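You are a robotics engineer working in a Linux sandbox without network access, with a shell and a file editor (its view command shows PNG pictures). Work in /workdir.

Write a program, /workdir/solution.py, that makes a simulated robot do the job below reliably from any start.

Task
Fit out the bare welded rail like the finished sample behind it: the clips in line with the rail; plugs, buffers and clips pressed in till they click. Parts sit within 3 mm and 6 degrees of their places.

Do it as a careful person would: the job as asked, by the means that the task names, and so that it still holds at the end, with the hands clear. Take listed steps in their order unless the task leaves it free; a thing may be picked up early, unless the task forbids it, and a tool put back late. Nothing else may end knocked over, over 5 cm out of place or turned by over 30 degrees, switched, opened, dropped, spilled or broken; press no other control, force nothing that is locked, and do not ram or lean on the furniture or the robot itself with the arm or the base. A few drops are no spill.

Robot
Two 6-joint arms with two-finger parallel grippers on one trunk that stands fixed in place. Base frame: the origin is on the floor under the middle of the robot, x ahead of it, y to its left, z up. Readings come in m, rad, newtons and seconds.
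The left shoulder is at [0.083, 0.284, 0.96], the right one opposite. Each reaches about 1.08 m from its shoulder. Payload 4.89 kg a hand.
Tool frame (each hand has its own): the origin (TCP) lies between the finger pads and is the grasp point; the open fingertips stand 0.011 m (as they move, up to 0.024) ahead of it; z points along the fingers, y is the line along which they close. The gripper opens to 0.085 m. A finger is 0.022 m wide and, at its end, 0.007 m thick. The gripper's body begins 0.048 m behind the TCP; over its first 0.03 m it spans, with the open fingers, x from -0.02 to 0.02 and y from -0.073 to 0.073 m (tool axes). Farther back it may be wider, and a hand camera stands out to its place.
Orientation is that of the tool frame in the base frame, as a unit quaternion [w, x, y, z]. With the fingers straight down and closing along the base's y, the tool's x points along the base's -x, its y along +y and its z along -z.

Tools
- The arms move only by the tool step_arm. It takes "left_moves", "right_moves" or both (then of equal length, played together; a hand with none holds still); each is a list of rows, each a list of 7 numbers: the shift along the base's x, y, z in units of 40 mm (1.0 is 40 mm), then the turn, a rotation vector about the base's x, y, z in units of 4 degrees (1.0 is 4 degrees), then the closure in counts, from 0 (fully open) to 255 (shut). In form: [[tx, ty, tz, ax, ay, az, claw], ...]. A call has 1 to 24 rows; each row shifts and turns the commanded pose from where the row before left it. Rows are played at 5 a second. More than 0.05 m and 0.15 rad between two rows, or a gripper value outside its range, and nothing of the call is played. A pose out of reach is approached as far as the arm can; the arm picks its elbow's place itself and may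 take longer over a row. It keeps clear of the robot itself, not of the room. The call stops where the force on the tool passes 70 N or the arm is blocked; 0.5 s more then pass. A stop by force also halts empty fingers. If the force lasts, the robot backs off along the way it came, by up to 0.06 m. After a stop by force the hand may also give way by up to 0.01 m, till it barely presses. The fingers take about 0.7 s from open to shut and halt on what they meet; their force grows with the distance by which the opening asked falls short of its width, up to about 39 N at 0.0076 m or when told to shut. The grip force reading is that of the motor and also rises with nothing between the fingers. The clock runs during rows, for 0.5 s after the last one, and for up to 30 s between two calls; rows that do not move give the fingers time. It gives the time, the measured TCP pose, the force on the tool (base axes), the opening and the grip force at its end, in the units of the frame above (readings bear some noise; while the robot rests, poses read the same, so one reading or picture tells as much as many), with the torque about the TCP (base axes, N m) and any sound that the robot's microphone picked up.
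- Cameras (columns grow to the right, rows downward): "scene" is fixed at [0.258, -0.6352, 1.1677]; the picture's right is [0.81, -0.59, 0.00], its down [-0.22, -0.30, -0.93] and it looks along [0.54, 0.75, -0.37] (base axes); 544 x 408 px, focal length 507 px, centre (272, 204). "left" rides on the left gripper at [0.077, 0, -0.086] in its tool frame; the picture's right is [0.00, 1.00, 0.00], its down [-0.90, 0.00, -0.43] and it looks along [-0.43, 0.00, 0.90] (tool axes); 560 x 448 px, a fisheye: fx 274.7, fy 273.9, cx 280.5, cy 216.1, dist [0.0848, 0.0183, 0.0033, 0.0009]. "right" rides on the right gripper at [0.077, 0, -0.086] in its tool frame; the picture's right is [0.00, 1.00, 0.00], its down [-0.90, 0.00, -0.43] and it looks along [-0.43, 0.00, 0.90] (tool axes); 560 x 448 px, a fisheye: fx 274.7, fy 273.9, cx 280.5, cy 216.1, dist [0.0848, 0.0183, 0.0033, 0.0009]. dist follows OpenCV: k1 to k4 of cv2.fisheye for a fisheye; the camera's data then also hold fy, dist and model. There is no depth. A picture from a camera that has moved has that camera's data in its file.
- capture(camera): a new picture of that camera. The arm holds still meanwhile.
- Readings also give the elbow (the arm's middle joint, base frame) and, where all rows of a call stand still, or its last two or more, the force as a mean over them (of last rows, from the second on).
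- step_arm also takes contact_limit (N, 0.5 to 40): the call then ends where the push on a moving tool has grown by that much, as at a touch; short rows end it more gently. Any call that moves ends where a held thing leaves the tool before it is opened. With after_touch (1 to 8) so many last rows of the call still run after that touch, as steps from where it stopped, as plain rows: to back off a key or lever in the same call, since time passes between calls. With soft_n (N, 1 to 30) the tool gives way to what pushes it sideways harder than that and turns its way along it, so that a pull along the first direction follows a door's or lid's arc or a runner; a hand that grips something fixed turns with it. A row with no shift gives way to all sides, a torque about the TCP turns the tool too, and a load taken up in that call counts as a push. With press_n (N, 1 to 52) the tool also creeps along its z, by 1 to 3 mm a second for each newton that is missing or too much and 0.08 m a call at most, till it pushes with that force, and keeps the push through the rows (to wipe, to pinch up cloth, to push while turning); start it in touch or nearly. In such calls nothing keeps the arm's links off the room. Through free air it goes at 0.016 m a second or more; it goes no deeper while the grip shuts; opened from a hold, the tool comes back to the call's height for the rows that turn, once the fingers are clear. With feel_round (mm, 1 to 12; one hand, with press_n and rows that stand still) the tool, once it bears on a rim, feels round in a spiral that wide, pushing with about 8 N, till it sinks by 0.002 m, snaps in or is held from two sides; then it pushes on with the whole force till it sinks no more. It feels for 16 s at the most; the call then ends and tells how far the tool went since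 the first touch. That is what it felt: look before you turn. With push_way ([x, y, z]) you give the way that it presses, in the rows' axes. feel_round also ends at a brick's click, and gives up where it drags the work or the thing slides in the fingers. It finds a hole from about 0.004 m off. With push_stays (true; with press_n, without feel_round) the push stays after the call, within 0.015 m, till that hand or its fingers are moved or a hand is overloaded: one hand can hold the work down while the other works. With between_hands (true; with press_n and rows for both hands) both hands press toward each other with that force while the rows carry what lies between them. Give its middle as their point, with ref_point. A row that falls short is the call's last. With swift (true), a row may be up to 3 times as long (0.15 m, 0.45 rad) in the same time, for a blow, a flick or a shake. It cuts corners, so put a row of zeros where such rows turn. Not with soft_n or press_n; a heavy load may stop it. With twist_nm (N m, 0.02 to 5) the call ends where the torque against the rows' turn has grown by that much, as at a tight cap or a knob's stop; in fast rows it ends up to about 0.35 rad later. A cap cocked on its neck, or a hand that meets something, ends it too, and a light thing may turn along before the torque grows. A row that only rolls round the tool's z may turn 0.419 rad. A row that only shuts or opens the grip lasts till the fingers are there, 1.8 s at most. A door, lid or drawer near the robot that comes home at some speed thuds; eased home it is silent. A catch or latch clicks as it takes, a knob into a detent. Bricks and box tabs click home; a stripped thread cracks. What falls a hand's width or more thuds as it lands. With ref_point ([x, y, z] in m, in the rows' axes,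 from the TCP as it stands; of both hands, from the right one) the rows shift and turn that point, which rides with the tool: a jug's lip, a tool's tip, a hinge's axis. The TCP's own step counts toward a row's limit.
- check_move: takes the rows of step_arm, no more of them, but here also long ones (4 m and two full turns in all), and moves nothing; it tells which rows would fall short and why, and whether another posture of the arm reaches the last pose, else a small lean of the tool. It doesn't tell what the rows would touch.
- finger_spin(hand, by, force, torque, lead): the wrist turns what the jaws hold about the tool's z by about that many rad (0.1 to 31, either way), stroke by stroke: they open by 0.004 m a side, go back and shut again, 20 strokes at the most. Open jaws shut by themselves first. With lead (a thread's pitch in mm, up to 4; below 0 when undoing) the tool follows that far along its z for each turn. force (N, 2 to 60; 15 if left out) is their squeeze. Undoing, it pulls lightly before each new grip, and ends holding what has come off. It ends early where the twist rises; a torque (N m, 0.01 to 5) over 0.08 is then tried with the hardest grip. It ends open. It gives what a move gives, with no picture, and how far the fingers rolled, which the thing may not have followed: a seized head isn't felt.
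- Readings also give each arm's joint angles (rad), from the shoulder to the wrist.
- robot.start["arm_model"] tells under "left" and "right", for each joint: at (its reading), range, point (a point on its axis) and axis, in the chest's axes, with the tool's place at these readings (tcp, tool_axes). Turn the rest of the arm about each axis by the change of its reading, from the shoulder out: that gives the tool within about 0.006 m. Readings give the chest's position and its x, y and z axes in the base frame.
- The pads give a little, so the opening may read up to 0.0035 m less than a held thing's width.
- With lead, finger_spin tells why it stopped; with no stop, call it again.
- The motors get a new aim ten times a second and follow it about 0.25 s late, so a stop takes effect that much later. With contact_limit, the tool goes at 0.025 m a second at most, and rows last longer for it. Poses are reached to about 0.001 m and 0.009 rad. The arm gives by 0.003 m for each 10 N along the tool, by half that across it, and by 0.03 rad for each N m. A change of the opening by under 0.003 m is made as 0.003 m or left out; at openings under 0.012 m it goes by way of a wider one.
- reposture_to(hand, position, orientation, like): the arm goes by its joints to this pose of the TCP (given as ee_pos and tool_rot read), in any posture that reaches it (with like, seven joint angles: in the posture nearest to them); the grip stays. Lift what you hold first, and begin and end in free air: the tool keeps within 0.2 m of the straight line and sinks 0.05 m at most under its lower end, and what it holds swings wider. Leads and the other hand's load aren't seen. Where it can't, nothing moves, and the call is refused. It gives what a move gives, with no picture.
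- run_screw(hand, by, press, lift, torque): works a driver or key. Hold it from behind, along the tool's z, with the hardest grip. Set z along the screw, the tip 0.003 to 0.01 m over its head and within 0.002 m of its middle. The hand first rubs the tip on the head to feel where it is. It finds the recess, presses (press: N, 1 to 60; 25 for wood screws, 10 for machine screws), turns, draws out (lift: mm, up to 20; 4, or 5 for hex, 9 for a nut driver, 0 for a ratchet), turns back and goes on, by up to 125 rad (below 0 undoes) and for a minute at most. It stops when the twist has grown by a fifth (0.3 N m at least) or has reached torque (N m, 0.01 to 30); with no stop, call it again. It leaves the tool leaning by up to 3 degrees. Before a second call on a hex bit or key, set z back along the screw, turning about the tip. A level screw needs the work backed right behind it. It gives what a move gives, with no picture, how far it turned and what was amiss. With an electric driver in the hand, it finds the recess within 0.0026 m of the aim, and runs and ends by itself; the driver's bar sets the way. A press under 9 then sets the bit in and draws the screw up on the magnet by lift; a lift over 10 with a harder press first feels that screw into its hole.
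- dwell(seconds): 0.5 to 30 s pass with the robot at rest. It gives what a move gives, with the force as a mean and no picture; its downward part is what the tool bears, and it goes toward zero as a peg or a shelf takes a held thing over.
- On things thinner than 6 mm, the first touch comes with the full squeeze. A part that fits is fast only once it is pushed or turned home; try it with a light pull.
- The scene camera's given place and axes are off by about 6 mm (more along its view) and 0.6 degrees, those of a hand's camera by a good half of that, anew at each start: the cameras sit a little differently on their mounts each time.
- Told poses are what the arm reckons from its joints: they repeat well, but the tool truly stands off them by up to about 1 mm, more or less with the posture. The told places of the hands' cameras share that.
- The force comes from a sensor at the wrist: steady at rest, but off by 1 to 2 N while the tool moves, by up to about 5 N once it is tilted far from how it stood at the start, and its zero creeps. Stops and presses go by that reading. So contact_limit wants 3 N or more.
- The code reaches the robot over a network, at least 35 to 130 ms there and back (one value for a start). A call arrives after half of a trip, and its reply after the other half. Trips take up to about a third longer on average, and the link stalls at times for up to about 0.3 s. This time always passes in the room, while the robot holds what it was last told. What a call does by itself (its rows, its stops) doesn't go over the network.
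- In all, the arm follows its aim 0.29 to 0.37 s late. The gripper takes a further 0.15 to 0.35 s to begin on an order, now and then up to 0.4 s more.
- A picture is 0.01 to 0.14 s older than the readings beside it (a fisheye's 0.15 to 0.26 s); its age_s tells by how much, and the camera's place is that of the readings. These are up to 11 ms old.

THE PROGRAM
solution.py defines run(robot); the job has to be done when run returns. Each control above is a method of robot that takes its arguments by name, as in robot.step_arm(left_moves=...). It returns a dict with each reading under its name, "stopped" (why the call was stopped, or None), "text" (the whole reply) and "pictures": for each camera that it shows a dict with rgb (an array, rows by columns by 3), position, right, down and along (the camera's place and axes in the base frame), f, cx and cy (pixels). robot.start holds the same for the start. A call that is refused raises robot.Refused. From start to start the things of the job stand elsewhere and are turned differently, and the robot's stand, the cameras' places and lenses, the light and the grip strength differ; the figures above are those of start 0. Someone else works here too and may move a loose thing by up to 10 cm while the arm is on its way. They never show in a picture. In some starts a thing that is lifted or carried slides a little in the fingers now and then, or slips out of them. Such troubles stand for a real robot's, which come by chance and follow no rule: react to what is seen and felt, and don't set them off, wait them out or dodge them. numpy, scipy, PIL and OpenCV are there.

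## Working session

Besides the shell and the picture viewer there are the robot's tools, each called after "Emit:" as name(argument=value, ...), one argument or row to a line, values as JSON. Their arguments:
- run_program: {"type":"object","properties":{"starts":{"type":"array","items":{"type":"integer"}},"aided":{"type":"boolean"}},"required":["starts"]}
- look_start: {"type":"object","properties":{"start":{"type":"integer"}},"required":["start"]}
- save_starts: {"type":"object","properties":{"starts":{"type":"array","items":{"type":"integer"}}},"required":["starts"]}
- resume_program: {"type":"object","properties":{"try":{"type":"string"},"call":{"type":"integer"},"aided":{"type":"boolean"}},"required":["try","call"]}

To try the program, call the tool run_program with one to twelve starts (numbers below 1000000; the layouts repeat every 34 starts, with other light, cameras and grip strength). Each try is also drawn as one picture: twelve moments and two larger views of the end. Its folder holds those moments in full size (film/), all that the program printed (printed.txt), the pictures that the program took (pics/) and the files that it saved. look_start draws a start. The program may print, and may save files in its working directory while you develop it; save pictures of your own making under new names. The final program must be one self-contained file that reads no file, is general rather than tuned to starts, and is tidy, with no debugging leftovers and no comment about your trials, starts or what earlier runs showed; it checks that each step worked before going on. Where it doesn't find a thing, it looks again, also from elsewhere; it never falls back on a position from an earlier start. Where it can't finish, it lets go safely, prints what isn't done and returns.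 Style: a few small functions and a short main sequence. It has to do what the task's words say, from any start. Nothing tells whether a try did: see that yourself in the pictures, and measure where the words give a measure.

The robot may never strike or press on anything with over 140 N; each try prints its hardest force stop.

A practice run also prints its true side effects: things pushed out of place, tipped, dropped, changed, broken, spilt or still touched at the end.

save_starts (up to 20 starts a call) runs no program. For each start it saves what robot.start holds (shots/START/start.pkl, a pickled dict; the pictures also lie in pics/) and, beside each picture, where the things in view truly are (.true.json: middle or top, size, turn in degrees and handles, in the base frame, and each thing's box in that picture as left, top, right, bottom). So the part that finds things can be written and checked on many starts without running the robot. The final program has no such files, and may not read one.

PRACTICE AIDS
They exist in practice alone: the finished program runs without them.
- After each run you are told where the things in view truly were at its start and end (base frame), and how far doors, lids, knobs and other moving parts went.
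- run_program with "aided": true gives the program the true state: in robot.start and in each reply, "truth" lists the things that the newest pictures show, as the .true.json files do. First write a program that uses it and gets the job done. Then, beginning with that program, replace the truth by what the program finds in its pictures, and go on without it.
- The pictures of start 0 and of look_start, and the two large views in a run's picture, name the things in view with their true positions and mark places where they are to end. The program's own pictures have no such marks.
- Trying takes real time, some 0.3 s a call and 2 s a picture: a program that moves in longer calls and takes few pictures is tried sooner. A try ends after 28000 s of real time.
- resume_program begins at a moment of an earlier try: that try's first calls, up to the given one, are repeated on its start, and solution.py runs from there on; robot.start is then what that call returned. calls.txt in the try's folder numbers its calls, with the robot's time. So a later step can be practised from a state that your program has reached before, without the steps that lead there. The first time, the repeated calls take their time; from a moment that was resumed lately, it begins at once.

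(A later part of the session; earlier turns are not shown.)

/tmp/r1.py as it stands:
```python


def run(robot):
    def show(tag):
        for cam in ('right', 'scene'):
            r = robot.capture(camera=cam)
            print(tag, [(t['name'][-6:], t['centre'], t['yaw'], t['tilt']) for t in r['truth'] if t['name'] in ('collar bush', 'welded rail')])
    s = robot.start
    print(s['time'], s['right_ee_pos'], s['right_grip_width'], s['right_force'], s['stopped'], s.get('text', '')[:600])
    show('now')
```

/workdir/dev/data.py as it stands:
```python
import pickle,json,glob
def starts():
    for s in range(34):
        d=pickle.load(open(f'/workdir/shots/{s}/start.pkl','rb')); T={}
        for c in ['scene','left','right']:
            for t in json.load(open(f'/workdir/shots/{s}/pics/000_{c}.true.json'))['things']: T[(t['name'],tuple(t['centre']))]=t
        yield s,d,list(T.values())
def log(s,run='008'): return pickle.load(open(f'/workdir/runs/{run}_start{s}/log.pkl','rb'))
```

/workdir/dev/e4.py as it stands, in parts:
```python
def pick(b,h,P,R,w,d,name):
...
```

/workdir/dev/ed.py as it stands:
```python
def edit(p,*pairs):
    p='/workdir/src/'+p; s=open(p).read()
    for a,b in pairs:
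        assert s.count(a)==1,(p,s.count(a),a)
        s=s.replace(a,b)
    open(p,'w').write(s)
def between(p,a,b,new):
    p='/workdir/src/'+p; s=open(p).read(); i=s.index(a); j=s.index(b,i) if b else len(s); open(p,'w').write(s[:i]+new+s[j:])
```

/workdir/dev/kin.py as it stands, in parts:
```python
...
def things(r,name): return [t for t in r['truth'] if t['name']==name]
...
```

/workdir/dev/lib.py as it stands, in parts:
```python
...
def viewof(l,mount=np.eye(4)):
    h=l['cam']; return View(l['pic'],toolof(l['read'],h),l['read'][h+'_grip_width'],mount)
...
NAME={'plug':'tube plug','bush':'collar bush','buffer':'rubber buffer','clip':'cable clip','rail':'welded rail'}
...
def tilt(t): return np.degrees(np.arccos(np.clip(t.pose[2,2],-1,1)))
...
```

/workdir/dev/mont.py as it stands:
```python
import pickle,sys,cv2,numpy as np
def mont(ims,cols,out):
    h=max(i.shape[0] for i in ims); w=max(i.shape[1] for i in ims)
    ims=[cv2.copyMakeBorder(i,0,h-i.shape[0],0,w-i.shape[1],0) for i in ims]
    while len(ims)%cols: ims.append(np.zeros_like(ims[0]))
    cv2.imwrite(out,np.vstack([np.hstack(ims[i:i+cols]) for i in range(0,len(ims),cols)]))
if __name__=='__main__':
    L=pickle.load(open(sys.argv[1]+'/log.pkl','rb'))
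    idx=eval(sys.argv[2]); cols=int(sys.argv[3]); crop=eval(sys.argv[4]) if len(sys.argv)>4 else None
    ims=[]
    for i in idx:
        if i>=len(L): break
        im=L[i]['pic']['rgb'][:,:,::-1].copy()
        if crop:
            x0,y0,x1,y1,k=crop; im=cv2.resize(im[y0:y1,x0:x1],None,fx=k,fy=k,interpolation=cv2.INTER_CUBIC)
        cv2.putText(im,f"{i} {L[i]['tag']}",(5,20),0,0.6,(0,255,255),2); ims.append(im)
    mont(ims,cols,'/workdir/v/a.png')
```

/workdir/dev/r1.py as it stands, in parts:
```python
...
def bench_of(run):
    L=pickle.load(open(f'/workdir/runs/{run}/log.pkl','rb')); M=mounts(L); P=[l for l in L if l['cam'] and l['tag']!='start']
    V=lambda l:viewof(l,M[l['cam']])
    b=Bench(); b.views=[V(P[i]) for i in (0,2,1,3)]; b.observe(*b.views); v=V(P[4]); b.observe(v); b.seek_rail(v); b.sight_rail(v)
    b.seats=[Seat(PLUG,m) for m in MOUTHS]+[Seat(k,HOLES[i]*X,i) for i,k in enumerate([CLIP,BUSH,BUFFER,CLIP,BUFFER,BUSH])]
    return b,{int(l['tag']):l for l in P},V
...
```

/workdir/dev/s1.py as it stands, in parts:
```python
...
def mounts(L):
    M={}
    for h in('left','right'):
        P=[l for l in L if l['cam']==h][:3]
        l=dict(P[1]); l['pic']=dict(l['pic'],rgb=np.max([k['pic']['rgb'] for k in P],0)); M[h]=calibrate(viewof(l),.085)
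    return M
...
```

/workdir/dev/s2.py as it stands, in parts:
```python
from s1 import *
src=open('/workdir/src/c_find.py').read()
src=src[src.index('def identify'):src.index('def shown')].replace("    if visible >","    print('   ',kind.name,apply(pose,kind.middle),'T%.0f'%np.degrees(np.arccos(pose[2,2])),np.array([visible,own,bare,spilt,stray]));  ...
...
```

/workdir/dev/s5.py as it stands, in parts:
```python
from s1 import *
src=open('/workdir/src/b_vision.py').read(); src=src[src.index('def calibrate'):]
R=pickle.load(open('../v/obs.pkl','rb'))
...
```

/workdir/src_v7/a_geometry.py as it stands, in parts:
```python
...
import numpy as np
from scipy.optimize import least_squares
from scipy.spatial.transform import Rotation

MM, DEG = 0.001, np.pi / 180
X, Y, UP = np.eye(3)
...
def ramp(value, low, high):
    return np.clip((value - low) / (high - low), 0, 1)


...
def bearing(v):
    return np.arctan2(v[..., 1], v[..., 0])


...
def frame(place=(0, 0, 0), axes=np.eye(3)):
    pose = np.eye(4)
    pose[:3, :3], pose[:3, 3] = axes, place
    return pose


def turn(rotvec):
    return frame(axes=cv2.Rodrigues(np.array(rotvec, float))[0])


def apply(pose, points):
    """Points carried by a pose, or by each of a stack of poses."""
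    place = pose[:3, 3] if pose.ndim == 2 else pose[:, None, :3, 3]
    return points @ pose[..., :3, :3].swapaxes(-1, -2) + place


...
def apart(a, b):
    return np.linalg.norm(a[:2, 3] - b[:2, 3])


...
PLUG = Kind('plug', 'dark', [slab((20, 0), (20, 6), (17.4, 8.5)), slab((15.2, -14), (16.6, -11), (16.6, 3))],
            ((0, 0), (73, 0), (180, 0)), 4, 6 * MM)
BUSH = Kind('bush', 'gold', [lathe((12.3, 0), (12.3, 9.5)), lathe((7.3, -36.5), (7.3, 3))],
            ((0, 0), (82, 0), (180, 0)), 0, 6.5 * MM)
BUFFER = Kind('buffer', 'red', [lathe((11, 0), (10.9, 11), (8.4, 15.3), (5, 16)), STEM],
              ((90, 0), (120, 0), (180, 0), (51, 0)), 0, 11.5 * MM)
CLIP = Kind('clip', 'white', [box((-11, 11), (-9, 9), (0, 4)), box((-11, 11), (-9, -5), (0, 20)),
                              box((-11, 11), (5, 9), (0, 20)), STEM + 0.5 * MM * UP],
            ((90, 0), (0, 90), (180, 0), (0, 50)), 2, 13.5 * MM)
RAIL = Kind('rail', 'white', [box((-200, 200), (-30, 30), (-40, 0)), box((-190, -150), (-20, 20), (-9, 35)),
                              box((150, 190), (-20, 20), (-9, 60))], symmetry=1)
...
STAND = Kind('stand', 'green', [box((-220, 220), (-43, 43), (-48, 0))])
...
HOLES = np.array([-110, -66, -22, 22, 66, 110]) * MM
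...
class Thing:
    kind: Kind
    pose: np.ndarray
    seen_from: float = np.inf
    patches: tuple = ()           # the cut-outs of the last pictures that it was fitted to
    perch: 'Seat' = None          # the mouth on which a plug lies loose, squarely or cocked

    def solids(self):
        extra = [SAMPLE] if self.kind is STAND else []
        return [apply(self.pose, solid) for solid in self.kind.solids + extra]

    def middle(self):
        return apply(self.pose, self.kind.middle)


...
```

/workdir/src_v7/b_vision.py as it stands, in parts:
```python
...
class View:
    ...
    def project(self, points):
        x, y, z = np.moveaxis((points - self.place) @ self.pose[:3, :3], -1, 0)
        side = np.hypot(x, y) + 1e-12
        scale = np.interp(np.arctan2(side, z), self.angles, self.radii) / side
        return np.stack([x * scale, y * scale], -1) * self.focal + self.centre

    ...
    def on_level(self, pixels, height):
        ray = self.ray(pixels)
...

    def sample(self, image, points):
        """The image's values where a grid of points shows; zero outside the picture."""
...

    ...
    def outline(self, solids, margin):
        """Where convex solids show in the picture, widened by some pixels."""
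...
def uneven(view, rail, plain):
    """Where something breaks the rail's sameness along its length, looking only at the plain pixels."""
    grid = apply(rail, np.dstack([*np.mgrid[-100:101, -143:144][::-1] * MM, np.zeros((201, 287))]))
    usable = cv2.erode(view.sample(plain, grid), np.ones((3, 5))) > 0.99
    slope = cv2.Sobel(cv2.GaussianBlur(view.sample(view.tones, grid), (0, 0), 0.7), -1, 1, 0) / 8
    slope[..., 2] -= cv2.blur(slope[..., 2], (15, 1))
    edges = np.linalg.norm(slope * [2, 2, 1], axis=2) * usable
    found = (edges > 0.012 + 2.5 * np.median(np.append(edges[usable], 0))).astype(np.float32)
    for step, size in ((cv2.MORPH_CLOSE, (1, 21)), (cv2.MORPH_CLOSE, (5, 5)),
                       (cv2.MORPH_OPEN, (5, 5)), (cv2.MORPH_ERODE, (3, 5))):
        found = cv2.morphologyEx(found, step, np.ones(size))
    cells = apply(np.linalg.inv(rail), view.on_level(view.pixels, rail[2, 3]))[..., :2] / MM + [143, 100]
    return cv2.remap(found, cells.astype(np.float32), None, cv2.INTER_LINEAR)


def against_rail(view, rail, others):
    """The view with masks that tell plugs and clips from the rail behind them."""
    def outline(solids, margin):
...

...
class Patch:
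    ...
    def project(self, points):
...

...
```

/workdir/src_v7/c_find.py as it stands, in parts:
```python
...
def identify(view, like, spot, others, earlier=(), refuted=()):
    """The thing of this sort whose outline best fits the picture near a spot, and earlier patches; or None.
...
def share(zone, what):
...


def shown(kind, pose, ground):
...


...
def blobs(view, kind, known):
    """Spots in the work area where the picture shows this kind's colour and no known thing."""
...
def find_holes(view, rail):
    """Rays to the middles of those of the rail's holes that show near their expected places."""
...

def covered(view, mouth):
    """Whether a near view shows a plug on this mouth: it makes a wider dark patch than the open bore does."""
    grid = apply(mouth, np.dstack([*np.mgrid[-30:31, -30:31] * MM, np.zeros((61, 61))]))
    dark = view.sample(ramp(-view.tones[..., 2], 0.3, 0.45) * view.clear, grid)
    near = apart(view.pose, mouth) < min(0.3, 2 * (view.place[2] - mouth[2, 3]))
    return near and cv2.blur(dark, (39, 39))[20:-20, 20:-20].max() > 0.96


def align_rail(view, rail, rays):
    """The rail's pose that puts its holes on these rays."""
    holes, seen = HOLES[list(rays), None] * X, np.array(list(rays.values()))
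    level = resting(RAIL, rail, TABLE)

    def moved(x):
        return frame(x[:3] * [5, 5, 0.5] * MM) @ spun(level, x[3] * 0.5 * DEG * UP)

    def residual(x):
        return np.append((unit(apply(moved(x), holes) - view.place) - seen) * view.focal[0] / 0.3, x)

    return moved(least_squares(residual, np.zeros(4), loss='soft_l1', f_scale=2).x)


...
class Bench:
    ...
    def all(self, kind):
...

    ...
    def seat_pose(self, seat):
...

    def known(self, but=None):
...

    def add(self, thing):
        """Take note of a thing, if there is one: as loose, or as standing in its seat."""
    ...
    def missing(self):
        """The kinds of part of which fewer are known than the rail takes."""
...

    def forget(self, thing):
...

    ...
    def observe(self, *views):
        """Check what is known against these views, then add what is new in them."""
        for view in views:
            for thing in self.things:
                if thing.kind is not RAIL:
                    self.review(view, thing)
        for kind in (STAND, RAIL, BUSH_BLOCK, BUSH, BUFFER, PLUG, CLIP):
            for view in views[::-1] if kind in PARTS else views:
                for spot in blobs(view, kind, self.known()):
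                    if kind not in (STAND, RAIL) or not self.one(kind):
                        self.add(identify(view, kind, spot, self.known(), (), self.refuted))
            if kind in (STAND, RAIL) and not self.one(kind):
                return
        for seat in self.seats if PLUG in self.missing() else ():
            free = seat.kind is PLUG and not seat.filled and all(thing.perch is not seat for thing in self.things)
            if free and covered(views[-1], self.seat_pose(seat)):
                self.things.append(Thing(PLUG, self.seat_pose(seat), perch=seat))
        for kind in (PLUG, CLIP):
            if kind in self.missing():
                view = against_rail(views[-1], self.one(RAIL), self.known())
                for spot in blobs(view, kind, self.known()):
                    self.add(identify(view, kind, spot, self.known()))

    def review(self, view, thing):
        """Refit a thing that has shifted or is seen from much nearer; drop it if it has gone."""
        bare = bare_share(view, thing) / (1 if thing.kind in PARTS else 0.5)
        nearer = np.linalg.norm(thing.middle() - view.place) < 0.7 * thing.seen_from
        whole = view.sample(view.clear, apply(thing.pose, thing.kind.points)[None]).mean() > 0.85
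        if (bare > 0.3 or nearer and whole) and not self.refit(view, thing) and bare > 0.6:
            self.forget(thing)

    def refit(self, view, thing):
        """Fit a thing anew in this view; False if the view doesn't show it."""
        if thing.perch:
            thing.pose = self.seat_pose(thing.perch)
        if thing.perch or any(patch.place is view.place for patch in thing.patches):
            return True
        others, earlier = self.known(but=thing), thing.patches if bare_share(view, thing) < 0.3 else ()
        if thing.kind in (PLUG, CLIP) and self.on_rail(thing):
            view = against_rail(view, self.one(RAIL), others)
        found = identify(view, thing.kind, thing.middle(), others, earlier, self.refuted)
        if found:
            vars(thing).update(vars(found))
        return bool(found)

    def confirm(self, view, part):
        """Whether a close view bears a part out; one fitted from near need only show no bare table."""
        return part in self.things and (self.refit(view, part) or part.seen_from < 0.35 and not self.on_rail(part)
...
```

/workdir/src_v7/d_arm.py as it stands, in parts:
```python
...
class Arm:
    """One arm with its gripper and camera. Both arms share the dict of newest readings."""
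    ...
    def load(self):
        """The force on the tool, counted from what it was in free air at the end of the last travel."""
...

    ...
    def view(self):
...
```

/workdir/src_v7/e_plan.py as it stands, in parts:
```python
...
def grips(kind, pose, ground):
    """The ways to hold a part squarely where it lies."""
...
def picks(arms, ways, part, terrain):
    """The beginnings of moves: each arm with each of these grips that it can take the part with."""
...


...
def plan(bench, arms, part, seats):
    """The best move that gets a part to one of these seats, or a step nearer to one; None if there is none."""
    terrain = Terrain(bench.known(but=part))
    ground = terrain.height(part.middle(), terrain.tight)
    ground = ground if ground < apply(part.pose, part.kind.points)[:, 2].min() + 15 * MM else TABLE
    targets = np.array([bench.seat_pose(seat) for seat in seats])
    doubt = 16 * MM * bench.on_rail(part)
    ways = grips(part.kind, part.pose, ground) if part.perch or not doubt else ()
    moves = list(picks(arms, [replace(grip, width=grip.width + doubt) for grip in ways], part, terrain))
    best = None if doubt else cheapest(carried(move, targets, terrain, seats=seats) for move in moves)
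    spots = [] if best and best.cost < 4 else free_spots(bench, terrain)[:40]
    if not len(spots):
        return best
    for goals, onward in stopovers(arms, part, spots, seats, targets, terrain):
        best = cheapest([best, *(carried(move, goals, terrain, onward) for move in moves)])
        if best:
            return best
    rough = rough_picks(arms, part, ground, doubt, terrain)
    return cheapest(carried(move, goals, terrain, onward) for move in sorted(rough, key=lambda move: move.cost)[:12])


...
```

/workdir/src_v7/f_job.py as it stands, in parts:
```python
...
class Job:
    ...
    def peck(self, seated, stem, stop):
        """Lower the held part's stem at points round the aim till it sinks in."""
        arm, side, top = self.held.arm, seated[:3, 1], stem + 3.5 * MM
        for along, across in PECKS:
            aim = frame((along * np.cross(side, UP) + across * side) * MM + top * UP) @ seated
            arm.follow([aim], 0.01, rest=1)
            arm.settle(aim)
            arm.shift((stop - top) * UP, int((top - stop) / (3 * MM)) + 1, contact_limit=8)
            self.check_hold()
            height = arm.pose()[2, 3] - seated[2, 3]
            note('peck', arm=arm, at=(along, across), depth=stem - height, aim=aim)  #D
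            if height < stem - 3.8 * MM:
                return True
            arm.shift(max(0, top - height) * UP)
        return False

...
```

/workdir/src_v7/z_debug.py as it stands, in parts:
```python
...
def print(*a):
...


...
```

View /workdir/v/a.png

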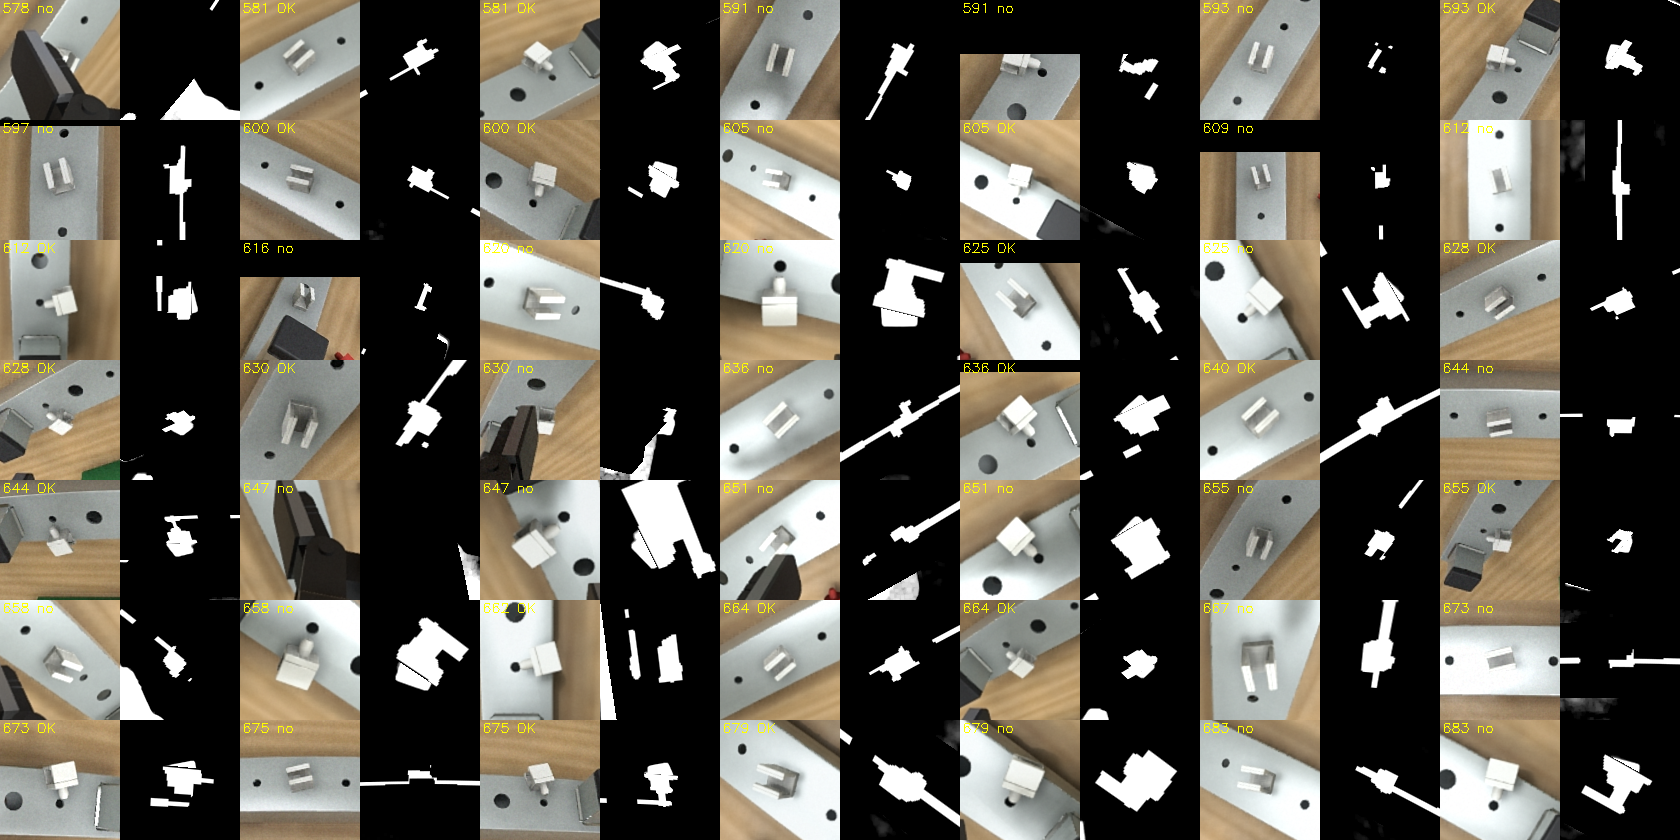

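```bash
cd /workdir/dev; ls; for f in r2.py r3.py r4.py r5.py r6.py; do echo "== $f"; head -2 $f | cut -c1-200; done; ls ../runs | awk -F_ '{print $1}' | sort | uniq -c; ls ../runs/*/log.pkl | wc -l
```

```text
build.py
c2.py
cam.py
cases.py
chk.py
corr5L.npy
data.py
e1.py
e2.py
e3.py
e4.py
ed.py
f1.py
f2.py
f3.py
f4.py
kin.py
lib.py
m1.py
m2.py
m3.py
m4.py
mont.py
pv.py
r1.py
r7.py
s1.py
s2.py
s3.py
s4.py
s5.py
s6.py
s7.py
t1.py
t10.py
t11.py
t12.py
t2.py
t3.py
t4.py
t5.py
t6.py
t7.py
t8.py
t9.py
tr.sh
u1.py
u2.py
w1.py
w10.py
w11.py
w12.py
w13.py
w2.py
w3.py
w4.py
w5.py
w6.py
w7.py
w8.py
w9.py
x_drop.py
x_hole.py
x_plug.py
== r2.py
== r3.py
== r4.py
== r5.py
== r6.py
      1 002
      1 004
      1 005
      1 006
      1 007
      8 008
     12 009
     11 010
     11 011
      6 012
      6 013
      1 014
      1 015
      1 016
     12 017
      6 018
      6 019
     12 020
     12 021
      1 022
     12 023
      6 024
      5 025
      6 026
      6 027
128head: cannot open 'r2.py' for reading: No such file or directory
head: cannot open 'r3.py' for reading: No such file or directory
head: cannot open 'r4.py' for reading: No such file or directory
head: cannot open 'r5.py' for reading: No such file or directory
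head: cannot open 'r6.py' for reading: No such file or directory
```

```bash
cd /workdir/dev; export OMP_NUM_THREADS=1 OPENBLAS_NUM_THREADS=1; cat s1.py | head -20; python3 - <<'E'
import pickle
L=pickle.load(open('/workdir/runs/027_start88/log.pkl','rb'))
l=[l for l in L if l['cam']][25]
for k in l['truth']: print(k)
E
du -sh ../runs; df -h /workdir | tail -1; free -g
```

```text
from lib import *
from multiprocessing import Pool
def slog(s): return pickle.load(open(glob.glob(f'/workdir/runs/0{9 if s<12 else 10 if s<23 else 11:02d}_start{s}/log.pkl')[0],'rb'))
def truth(L,s):
    T={}
    for l in L:
        for t in l.get('truth') or []: T[(t['name'],tuple(t['centre']))]=t
    return list(T.values())
def mounts(L):
    M={}
    for h in('left','right'):
        P=[l for l in L if l['cam']==h][:3]
        l=dict(P[1]); l['pic']=dict(l['pic'],rgb=np.max([k['pic']['rgb'] for k in P],0)); M[h]=calibrate(viewof(l),.085)
    return M
def survey(s):
    L=slog(s); M=mounts(L); P=[l for l in L if l['cam'] and l['tag']!='start']
    V=[viewof(l,M[l['cam']]) for l in P]
    b=Bench(); b.views=[V[0],V[2],V[1],V[3]]
    b.observe(*b.views)
    for v in V[4:]: b.observe(v)
{'name': 'welded rail', 'centre': [0.854, -0.053, 0.79], 'size': [0.4, 0.06, 0.1], 'yaw': 90.0, 'tilt': 0, 'foot_top_z': [0.74, 0.84]}
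{'name': 'collar bush', 'centre': [0.695, 0.08, 0.763], 'size': [0.025, 0.025, 0.046], 'yaw': 33.0, 'tilt': 0, 'foot_top_z': [0.74, 0.786]}
{'name': 'collar bush', 'centre': [0.639, -0.238, 0.763], 'size': [0.025, 0.025, 0.046], 'yaw': 99.0, 'tilt': 0, 'foot_top_z': [0.74, 0.786]}
{'name': 'tube plug', 'centre': [0.852, -0.223, 0.813], 'size': [0.04, 0.04, 0.023], 'yaw': -90.0, 'tilt': 0, 'foot_top_z': [0.801, 0.824]}
{'name': 'rubber buffer', 'centre': [0.631, 0.214, 0.751], 'size': [0.022, 0.022, 0.027], 'yaw': 32.0, 'tilt': 90, 'foot_top_z': [0.74, 0.762]}
{'name': 'cable clip', 'centre': [0.854, -0.031, 0.785], 'size': [0.022, 0.018, 0.03], 'yaw': -76.0, 'tilt': 0, 'foot_top_z': [0.77, 0.8]}
{'name': 'tube plug', 'centre': [0.855, 0.117, 0.838], 'size': [0.04, 0.04, 0.023], 'yaw': 179.0, 'tilt': 0, 'foot_top_z': [0.826, 0.849]}
{'name': 'rubber buffer', 'centre': [0.767, -0.024, 0.751], 'size': [0.022, 0.022, 0.027], 'yaw': 159.0, 'tilt': 90, 'foot_top_z': [0.74, 0.762]}
{'name': 'cable clip', 'centre': [0.663, 0.025, 0.749], 'size': [0.022, 0.018, 0.03], 'yaw': 28.0, 'tilt': 90, 'foot_top_z': [0.74, 0.758]}
{'name': 'bush block', 'centre': [0.7, -0.15, 0.761], 'size': [0.094, 0.044, 0.042], 'yaw': -90.0, 'tilt': 0, 'foot_top_z': [0.74, 0.782]}
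5.2G	../runs
/dev/vda        252G  7.6G   74G  10% /
               total        used        free      shared  buff/cache   available
Mem:               3           0           3           0           0           3
Swap:              0           0           0
```

```bash
cd /workdir/dev; export OMP_NUM_THREADS=1 OPENBLAS_NUM_THREADS=1; cat > k1.py <<'E'
# k1.py: cache of empty-handed pictures of the rail, with truth
from r1 import *
from multiprocessing import Pool
KINDS=[CLIP,BUSH,BUFFER,CLIP,BUFFER,BUSH]
def one(run):
    try:
        L=pickle.load(open(f'/workdir/runs/{run}/log.pkl','rb'))
        if not any(l.get('truth') for l in L): return []
        M=mounts(L); b,P,V=bench_of(run); r0=b.one(RAIL).pose
    except Exception as e:
        return []
    out=[]; T={}
    for c in sorted(P):
        l=P[c]; tr=l['truth'] or []
        r=[k for k in tr if k['name']=='welded rail']
        if not r or r[0]['tilt'] or c<14: continue
        if any(k['centre'][2]>0.8 and k['name'] in('cable clip','rubber buffer','collar bush') or k['centre'][2]>.855 for k in tr): continue
        pose=max((frame([*r[0]['centre'][:2],.78])@turn((r[0]['yaw']+f)*DEG*UP) for f in(0,180)),key=lambda p:p[:3,0]@r0[:3,0])
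        v=viewof(l,M[l['cam']]); rays=find_holes(v,pose)
        if rays: pose=align_rail(v,pose,rays)
        if v.sample(v.clear,apply(pose,HOLES[:,None]*X)[None]).sum()<3 or apart(v.pose,pose)>.45: continue
        loc=[(k,apply(np.linalg.inv(pose),np.array(k['centre']))) for k in tr if k['name'] in NAME.values() and k['name']!='welded rail']
        stray=any(k['name']=='cable clip' and k['tilt']>20 and abs(p[0])<.2 and abs(p[1])<.04 and p[2]>-.01 for k,p in loc)
        out.append(dict(run=run,c=c,l=l,mount=M[l['cam']],rail=pose,stray=stray,others=[t for t in b.things if t.kind is STAND][0].pose))
    g=np.random.default_rng(1)
    s=[o for o in out if o['stray']]; n=[o for o in out if not o['stray']]
    return [s[i] for i in g.permutation(len(s))[:25]]+[n[i] for i in g.permutation(len(n))[:8]]
if __name__=='__main__':
    runs=sorted(r.split('/')[-2] for r in glob.glob('/workdir/runs/*/log.pkl') if int(r.split('/')[-2][:3])>=12)
    with Pool(2) as p: S=sum(p.map(one,runs,1),[])
    pickle.dump(S,open('/workdir/dev/railset.pkl','wb'))
    import collections; print(len(S),collections.Counter(o['run'] for o in S if o['stray']))
E
time python3 k1.py
```

```text
Still running in the background as job /tmp/bash_jobs.1000/38f84325612f (pid 10575).
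```

```bash
cat /tmp/bash_jobs.1000/38f84325612f/stdout /tmp/bash_jobs.1000/38f84325612f/stderr; cd /workdir/dev; ls -la railset.pkl
```

```text
467 Counter({'017_start99': 25, '027_start88': 25, '017_start82': 22, '017_start74': 10})

real	13m14.735s
user	24m35.204s
sys	0m18.568s
-rw-r--r-- 1 agent agent 354265417 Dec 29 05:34 railset.pkl
```

```bash
cd /workdir/dev; export OMP_NUM_THREADS=1 OPENBLAS_NUM_THREADS=1; cat > k2.py <<'E'
# k2.py NAME [variant file]: clips on the rail: what is found, with scores
from lib import *
from multiprocessing import Pool
if len(sys.argv)>2: exec(open(sys.argv[2]).read())
S=pickle.load(open('railset.pkl','rb'))
KIND={v:k for k,v in NAME.items()}; K=dict(plug=PLUG,bush=BUSH,buffer=BUFFER,clip=CLIP)
def setup(o):
    v=viewof(o['l'],o['mount']); rail=Thing(RAIL,o['rail']); things=[rail,Thing(STAND,o['others'])]; clips=[]
    for k in o['l']['truth']:
        kind=K.get(KIND.get(k['name']))
        if not kind: continue
        c=np.array(k['centre']); p=apply(np.linalg.inv(rail.pose),c)
        yaw=k['yaw']*DEG if kind is CLIP or kind is PLUG else 0
        R=turn(yaw*UP)@turn(np.array([k['tilt']*DEG,0,0])); t=Thing(kind,frame(c-apply(R,kind.middle))@R)
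        if kind is CLIP and abs(p[0])<.2 and abs(p[1])<.04 and p[2]>-.01: clips.append((k,t))
        else: things.append(t)
    return v,rail,things,clips
def finds(v,rail,known):
    a=against_rail(v,rail,known); out=[]
    for s in blobs(a,CLIP,known):
        loc=apply(np.linalg.inv(rail.pose),a.on_level(a.project(s),.79))
        if abs(loc[0])>.2 or abs(loc[1])>.06: continue
        a.scores=None; t=identify(a,CLIP,s,known)
        if a.scores: out.append((bool(t),a.scores,a.best.middle(),tilt(a.best)))
    return out
def one(i):
    o=S[i]; v,rail,things,clips=setup(o); res=[]
    vis=[(k,t) for k,t in clips if v.sample(v.clear,apply(t.pose,CLIP.points)[None]).min()>.5]
    F=finds(v,rail,things+[t for k,t in clips if not any(t is u for _,u in vis)])
    return i,[(k['centre'],k['tilt'],np.linalg.norm(v.place-k['centre'])) for k,t in vis],F
if __name__=='__main__':
    with Pool(2) as p: R=p.map(one,range(len(S)),8)
    pickle.dump(R,open(f'k2_{sys.argv[1]}.pkl','wb'))
E
cat > k3.py <<'E'
import pickle,sys,numpy as np
for name in sys.argv[1:]:
  R=pickle.load(open(f'k2_{name}.pkl','rb'))
  for own,ring in ((.7,.2),(.7,.35),(.7,.5),(.6,.2),(.6,.35),(.5,.35),(.8,.5)):
    n={0:[0,0,0],1:[0,0,0]}; fp=0
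    for i,T,F in R:
        F=[f for f in F if f[1][0]>.65 and f[1][1]>own and f[1][2]<.23 and f[1][3]<ring and f[1][4]>.72]
        fp+=sum(all(np.linalg.norm(f[2]-t[0])>.012 for t in T) for f in F)
        for c,tl,d in T:
            if d>.35: continue
            m=[f for f in F if np.linalg.norm(f[2]-c)<.012]; r=n[int(tl>20)]; r[0]+=1
            if m: r[1 if (m[0][3]>20)==(tl>20) and (tl>20 or np.linalg.norm((m[0][2]-c)[:2])<.006) else 2]+=1
    print(name,own,ring,'standing n/right/wrong',n[0],'lying',n[1],'false',fp)
E
time python3 k2.py base; python3 k3.py base
```

```text
base 0.7 0.2 standing n/right/wrong [224, 17, 56] lying [65, 42, 0] false 4
base 0.7 0.35 standing n/right/wrong [224, 17, 66] lying [65, 52, 1] false 5
base 0.7 0.5 standing n/right/wrong [224, 17, 66] lying [65, 53, 1] false 5
base 0.6 0.2 standing n/right/wrong [224, 29, 75] lying [65, 45, 1] false 13
base 0.6 0.35 standing n/right/wrong [224, 29, 86] lying [65, 55, 2] false 14
base 0.5 0.35 standing n/right/wrong [224, 44, 105] lying [65, 55, 2] false 20
base 0.8 0.5 standing n/right/wrong [224, 9, 27] lying [65, 46, 1] false 1
real	5m27.975s
user	10m11.869s
sys	0m16.988s
```

```bash
cd /workdir/dev; export OMP_NUM_THREADS=1 OPENBLAS_NUM_THREADS=1; cat > k_v1.py <<'E'
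def uneven(view, rail, plain):
    grid = apply(rail, np.dstack([*np.mgrid[-100:101, -143:144][::-1] * MM, np.zeros((201, 287))]))
    usable = cv2.erode(view.sample(plain, grid), np.ones((3, 5))) > 0.99
    slope = cv2.Sobel(cv2.GaussianBlur(view.sample(view.tones, grid), (0, 0), 0.7), -1, 1, 0) / 8
    slope[..., 2] -= median_filter(slope[..., 2] * usable, (1, 15))
    edges = np.linalg.norm(slope * [2, 2, 1], axis=2) * usable
    found = (edges > 0.012 + 2.5 * np.median(np.append(edges[usable], 0))).astype(np.float32)
    for step, size in ((cv2.MORPH_CLOSE, (1, 21)), (cv2.MORPH_CLOSE, (5, 5)),
                       (cv2.MORPH_OPEN, (5, 5)), (cv2.MORPH_ERODE, (3, 5))):
        found = cv2.morphologyEx(found, step, np.ones(size))
    cells = apply(np.linalg.inv(rail), view.on_level(view.pixels, rail[2, 3]))[..., :2] / MM + [143, 100]
    return cv2.remap(found, cells.astype(np.float32), None, cv2.INTER_LINEAR)
from scipy.ndimage import median_filter
E
cat > k4.py <<'E'
# k4.py [variant]: is a clip hole covered?
import sys; sys.argv=[sys.argv[0],'x']+sys.argv[1:]
from k2 import *
def one(i):
    o=S[i]; v,rail,things,clips=setup(o); a=against_rail(v,rail,things); holes=find_holes(v,rail.pose); out=[]
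    for h in(0,3):
        pose=rail.pose@frame(HOLES[h]*X); t=Thing(CLIP,pose)
        ins=v.outline(shown(CLIP,pose,pose[2,3]),0)
        if ins.sum()<20: continue
        vis=share(ins,v.clear); own=share(ins,a.masks['white']*v.clear)
        d=min([np.linalg.norm(np.array(k['centre'])[:2]-pose[:2,3]) for k,_ in clips]+[1])
        px=v.project(pose[:3,3]); x,y=np.clip(px,0,[559,447]).round().astype(int); pad=lambda im:np.pad(im,[(50,50),(50,50)]+[(0,0)]*(im.ndim-2))[y:y+100,x:x+100]
        im=np.hstack([pad(o['l']['pic']['rgb'][...,::-1]),np.dstack([pad(a.masks['white']*200+ins*55)]*3).clip(0,255).astype(np.uint8)]).copy()
        out.append(dict(i=i,h=h,vis=vis,own=own,seen=h in holes,d=d,far=apart(v.pose,pose),up=v.place[2]-pose[2,3],im=im,inpic=0<px[0]<560 and 0<px[1]<448))
    return out
if __name__=='__main__':
    with Pool(2) as p: R=sum(p.map(one,range(len(S)),8),[])
    pickle.dump(R,open('k4.pkl','wb'))
    R=[r for r in R if r['vis']>.9 and r['inpic'] and r['far']<min(.3,2*r['up'])]
    for name,f in(('clip',lambda r:r['d']<.006),('none seen',lambda r:r['d']>.03 and r['seen']),('none unseen',lambda r:r['d']>.03 and not r['seen'])):
        x=np.array([r['own'] for r in R if f(r)]); print(name,len(x),np.percentile(x,[0,5,10,25,50,75,90,95,100]),'seen',sum(r['seen'] for r in R if f(r)))
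    ims=[r['im'] for r in sorted((r for r in R if r['d']<.006),key=lambda r:r['own'])[:24]]+[r['im'] for r in sorted((r for r in R if r['d']>.03 and not r['seen']),key=lambda r:-r['own'])[:24]]
    mont(ims,8,'../v/a.png')
E
time python3 k4.py; time python3 k4.py k_v1.py
```

```text
clip 238 [0.   0.17 0.26 0.41 0.56 0.73 0.82 0.85 0.93] seen 2
none seen 301 [0.   0.   0.   0.   0.   0.08 0.15 0.18 0.29] seen 301
none unseen 12 [0.   0.   0.   0.   0.   0.06 0.13 0.13 0.14] seen 0
clip 238 [0.   0.17 0.26 0.41 0.56 0.73 0.82 0.85 0.93] seen 2
none seen 301 [0.   0.   0.   0.   0.   0.08 0.15 0.18 0.29] seen 301
none unseen 12 [0.   0.   0.   0.   0.   0.06 0.13 0.13 0.14] seen 0
real	2m12.994s
user	3m56.670s
sys	0m19.907s

real	2m13.245s
user	3m57.064s
sys	0m20.651s
```

View /workdir/v/a.png

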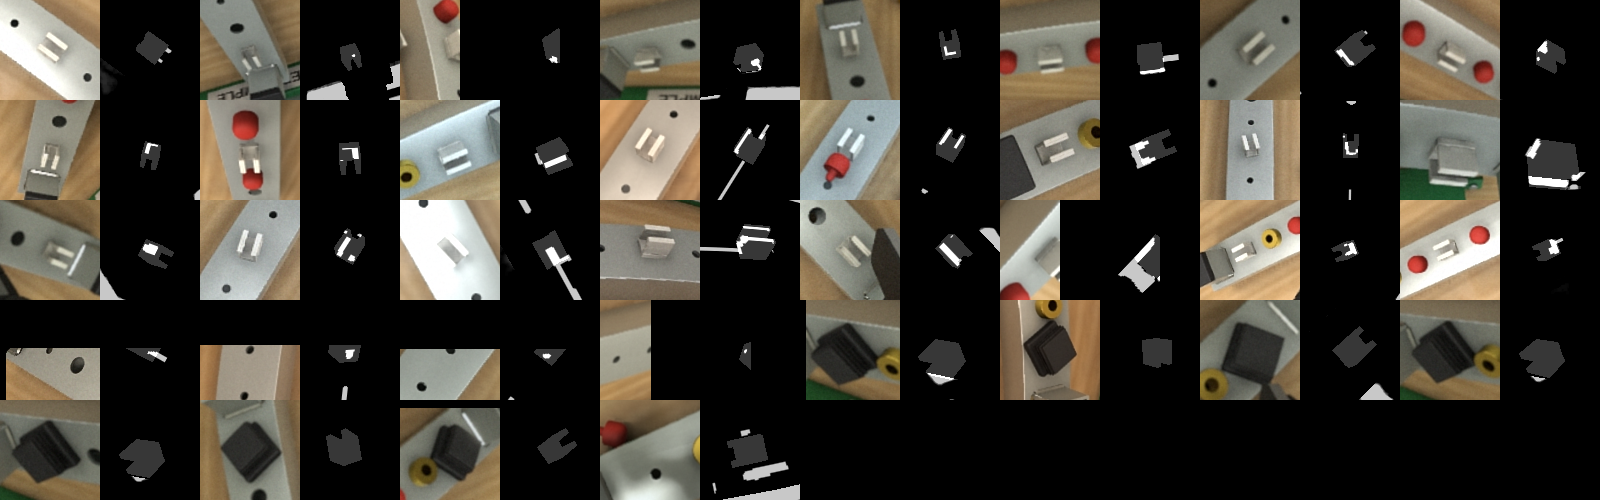

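```bash
cd /workdir/dev; export OMP_NUM_THREADS=1 OPENBLAS_NUM_THREADS=1; grep -H "peck" ../runs/0{17,18,19,20,23,24,25,26,27}*/trace.txt | sed -E 's/.*runs\/([^/]*)\/.*depth (-?[0-9.]+).*/\1 \2/' | awk '{d=int($2+100)-100; h[d]++; if($2<-2.5) r[$1]++} END{for(k in h) print k,h[k]; for(k in r) print "high",k,r[k]}' | sort -n | tr '\n' ';'; sed -i 's/if len(sys.argv)>2: exec(open(sys.argv\[2\]).read())/import lib\nif len(sys.argv)>2: exec(open(sys.argv[2]).read(),vars(lib))/' k2.py; time python3 k2.py v1 k_v1.py; python3 k3.py v1
```

```text
-11 1;-10 58;-9 4;-7 1;-5 1;-4 3;-3 48;-2 39;-1 59;0 76;high 017_start70 9;high 017_start99 2;high 018_start102 12;high 018_start124 2;high 020_start144 2;high 023_start184 6;high 024_start68 2;high 025_start68 4;high 027_start88 54;1 13;2 35;3 40;4 10;5 88;6 78;7 61;8 1;9 1;10 17;11 85;12 9;25 1;26 3;27 4;28 3;32 1;33 3;34 10;35 80;36 9;v1 0.7 0.2 standing n/right/wrong [224, 56, 20] lying [65, 48, 3] false 0
v1 0.7 0.35 standing n/right/wrong [224, 56, 22] lying [65, 49, 3] false 0
v1 0.7 0.5 standing n/right/wrong [224, 56, 22] lying [65, 49, 3] false 0
v1 0.6 0.2 standing n/right/wrong [224, 78, 32] lying [65, 50, 3] false 1
v1 0.6 0.35 standing n/right/wrong [224, 78, 34] lying [65, 51, 3] false 1
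v1 0.5 0.35 standing n/right/wrong [224, 104, 47] lying [65, 55, 3] false 6
v1 0.8 0.5 standing n/right/wrong [224, 33, 8] lying [65, 43, 2] false 0
real	4m5.457s
user	7m41.668s
sys	0m16.568s
```

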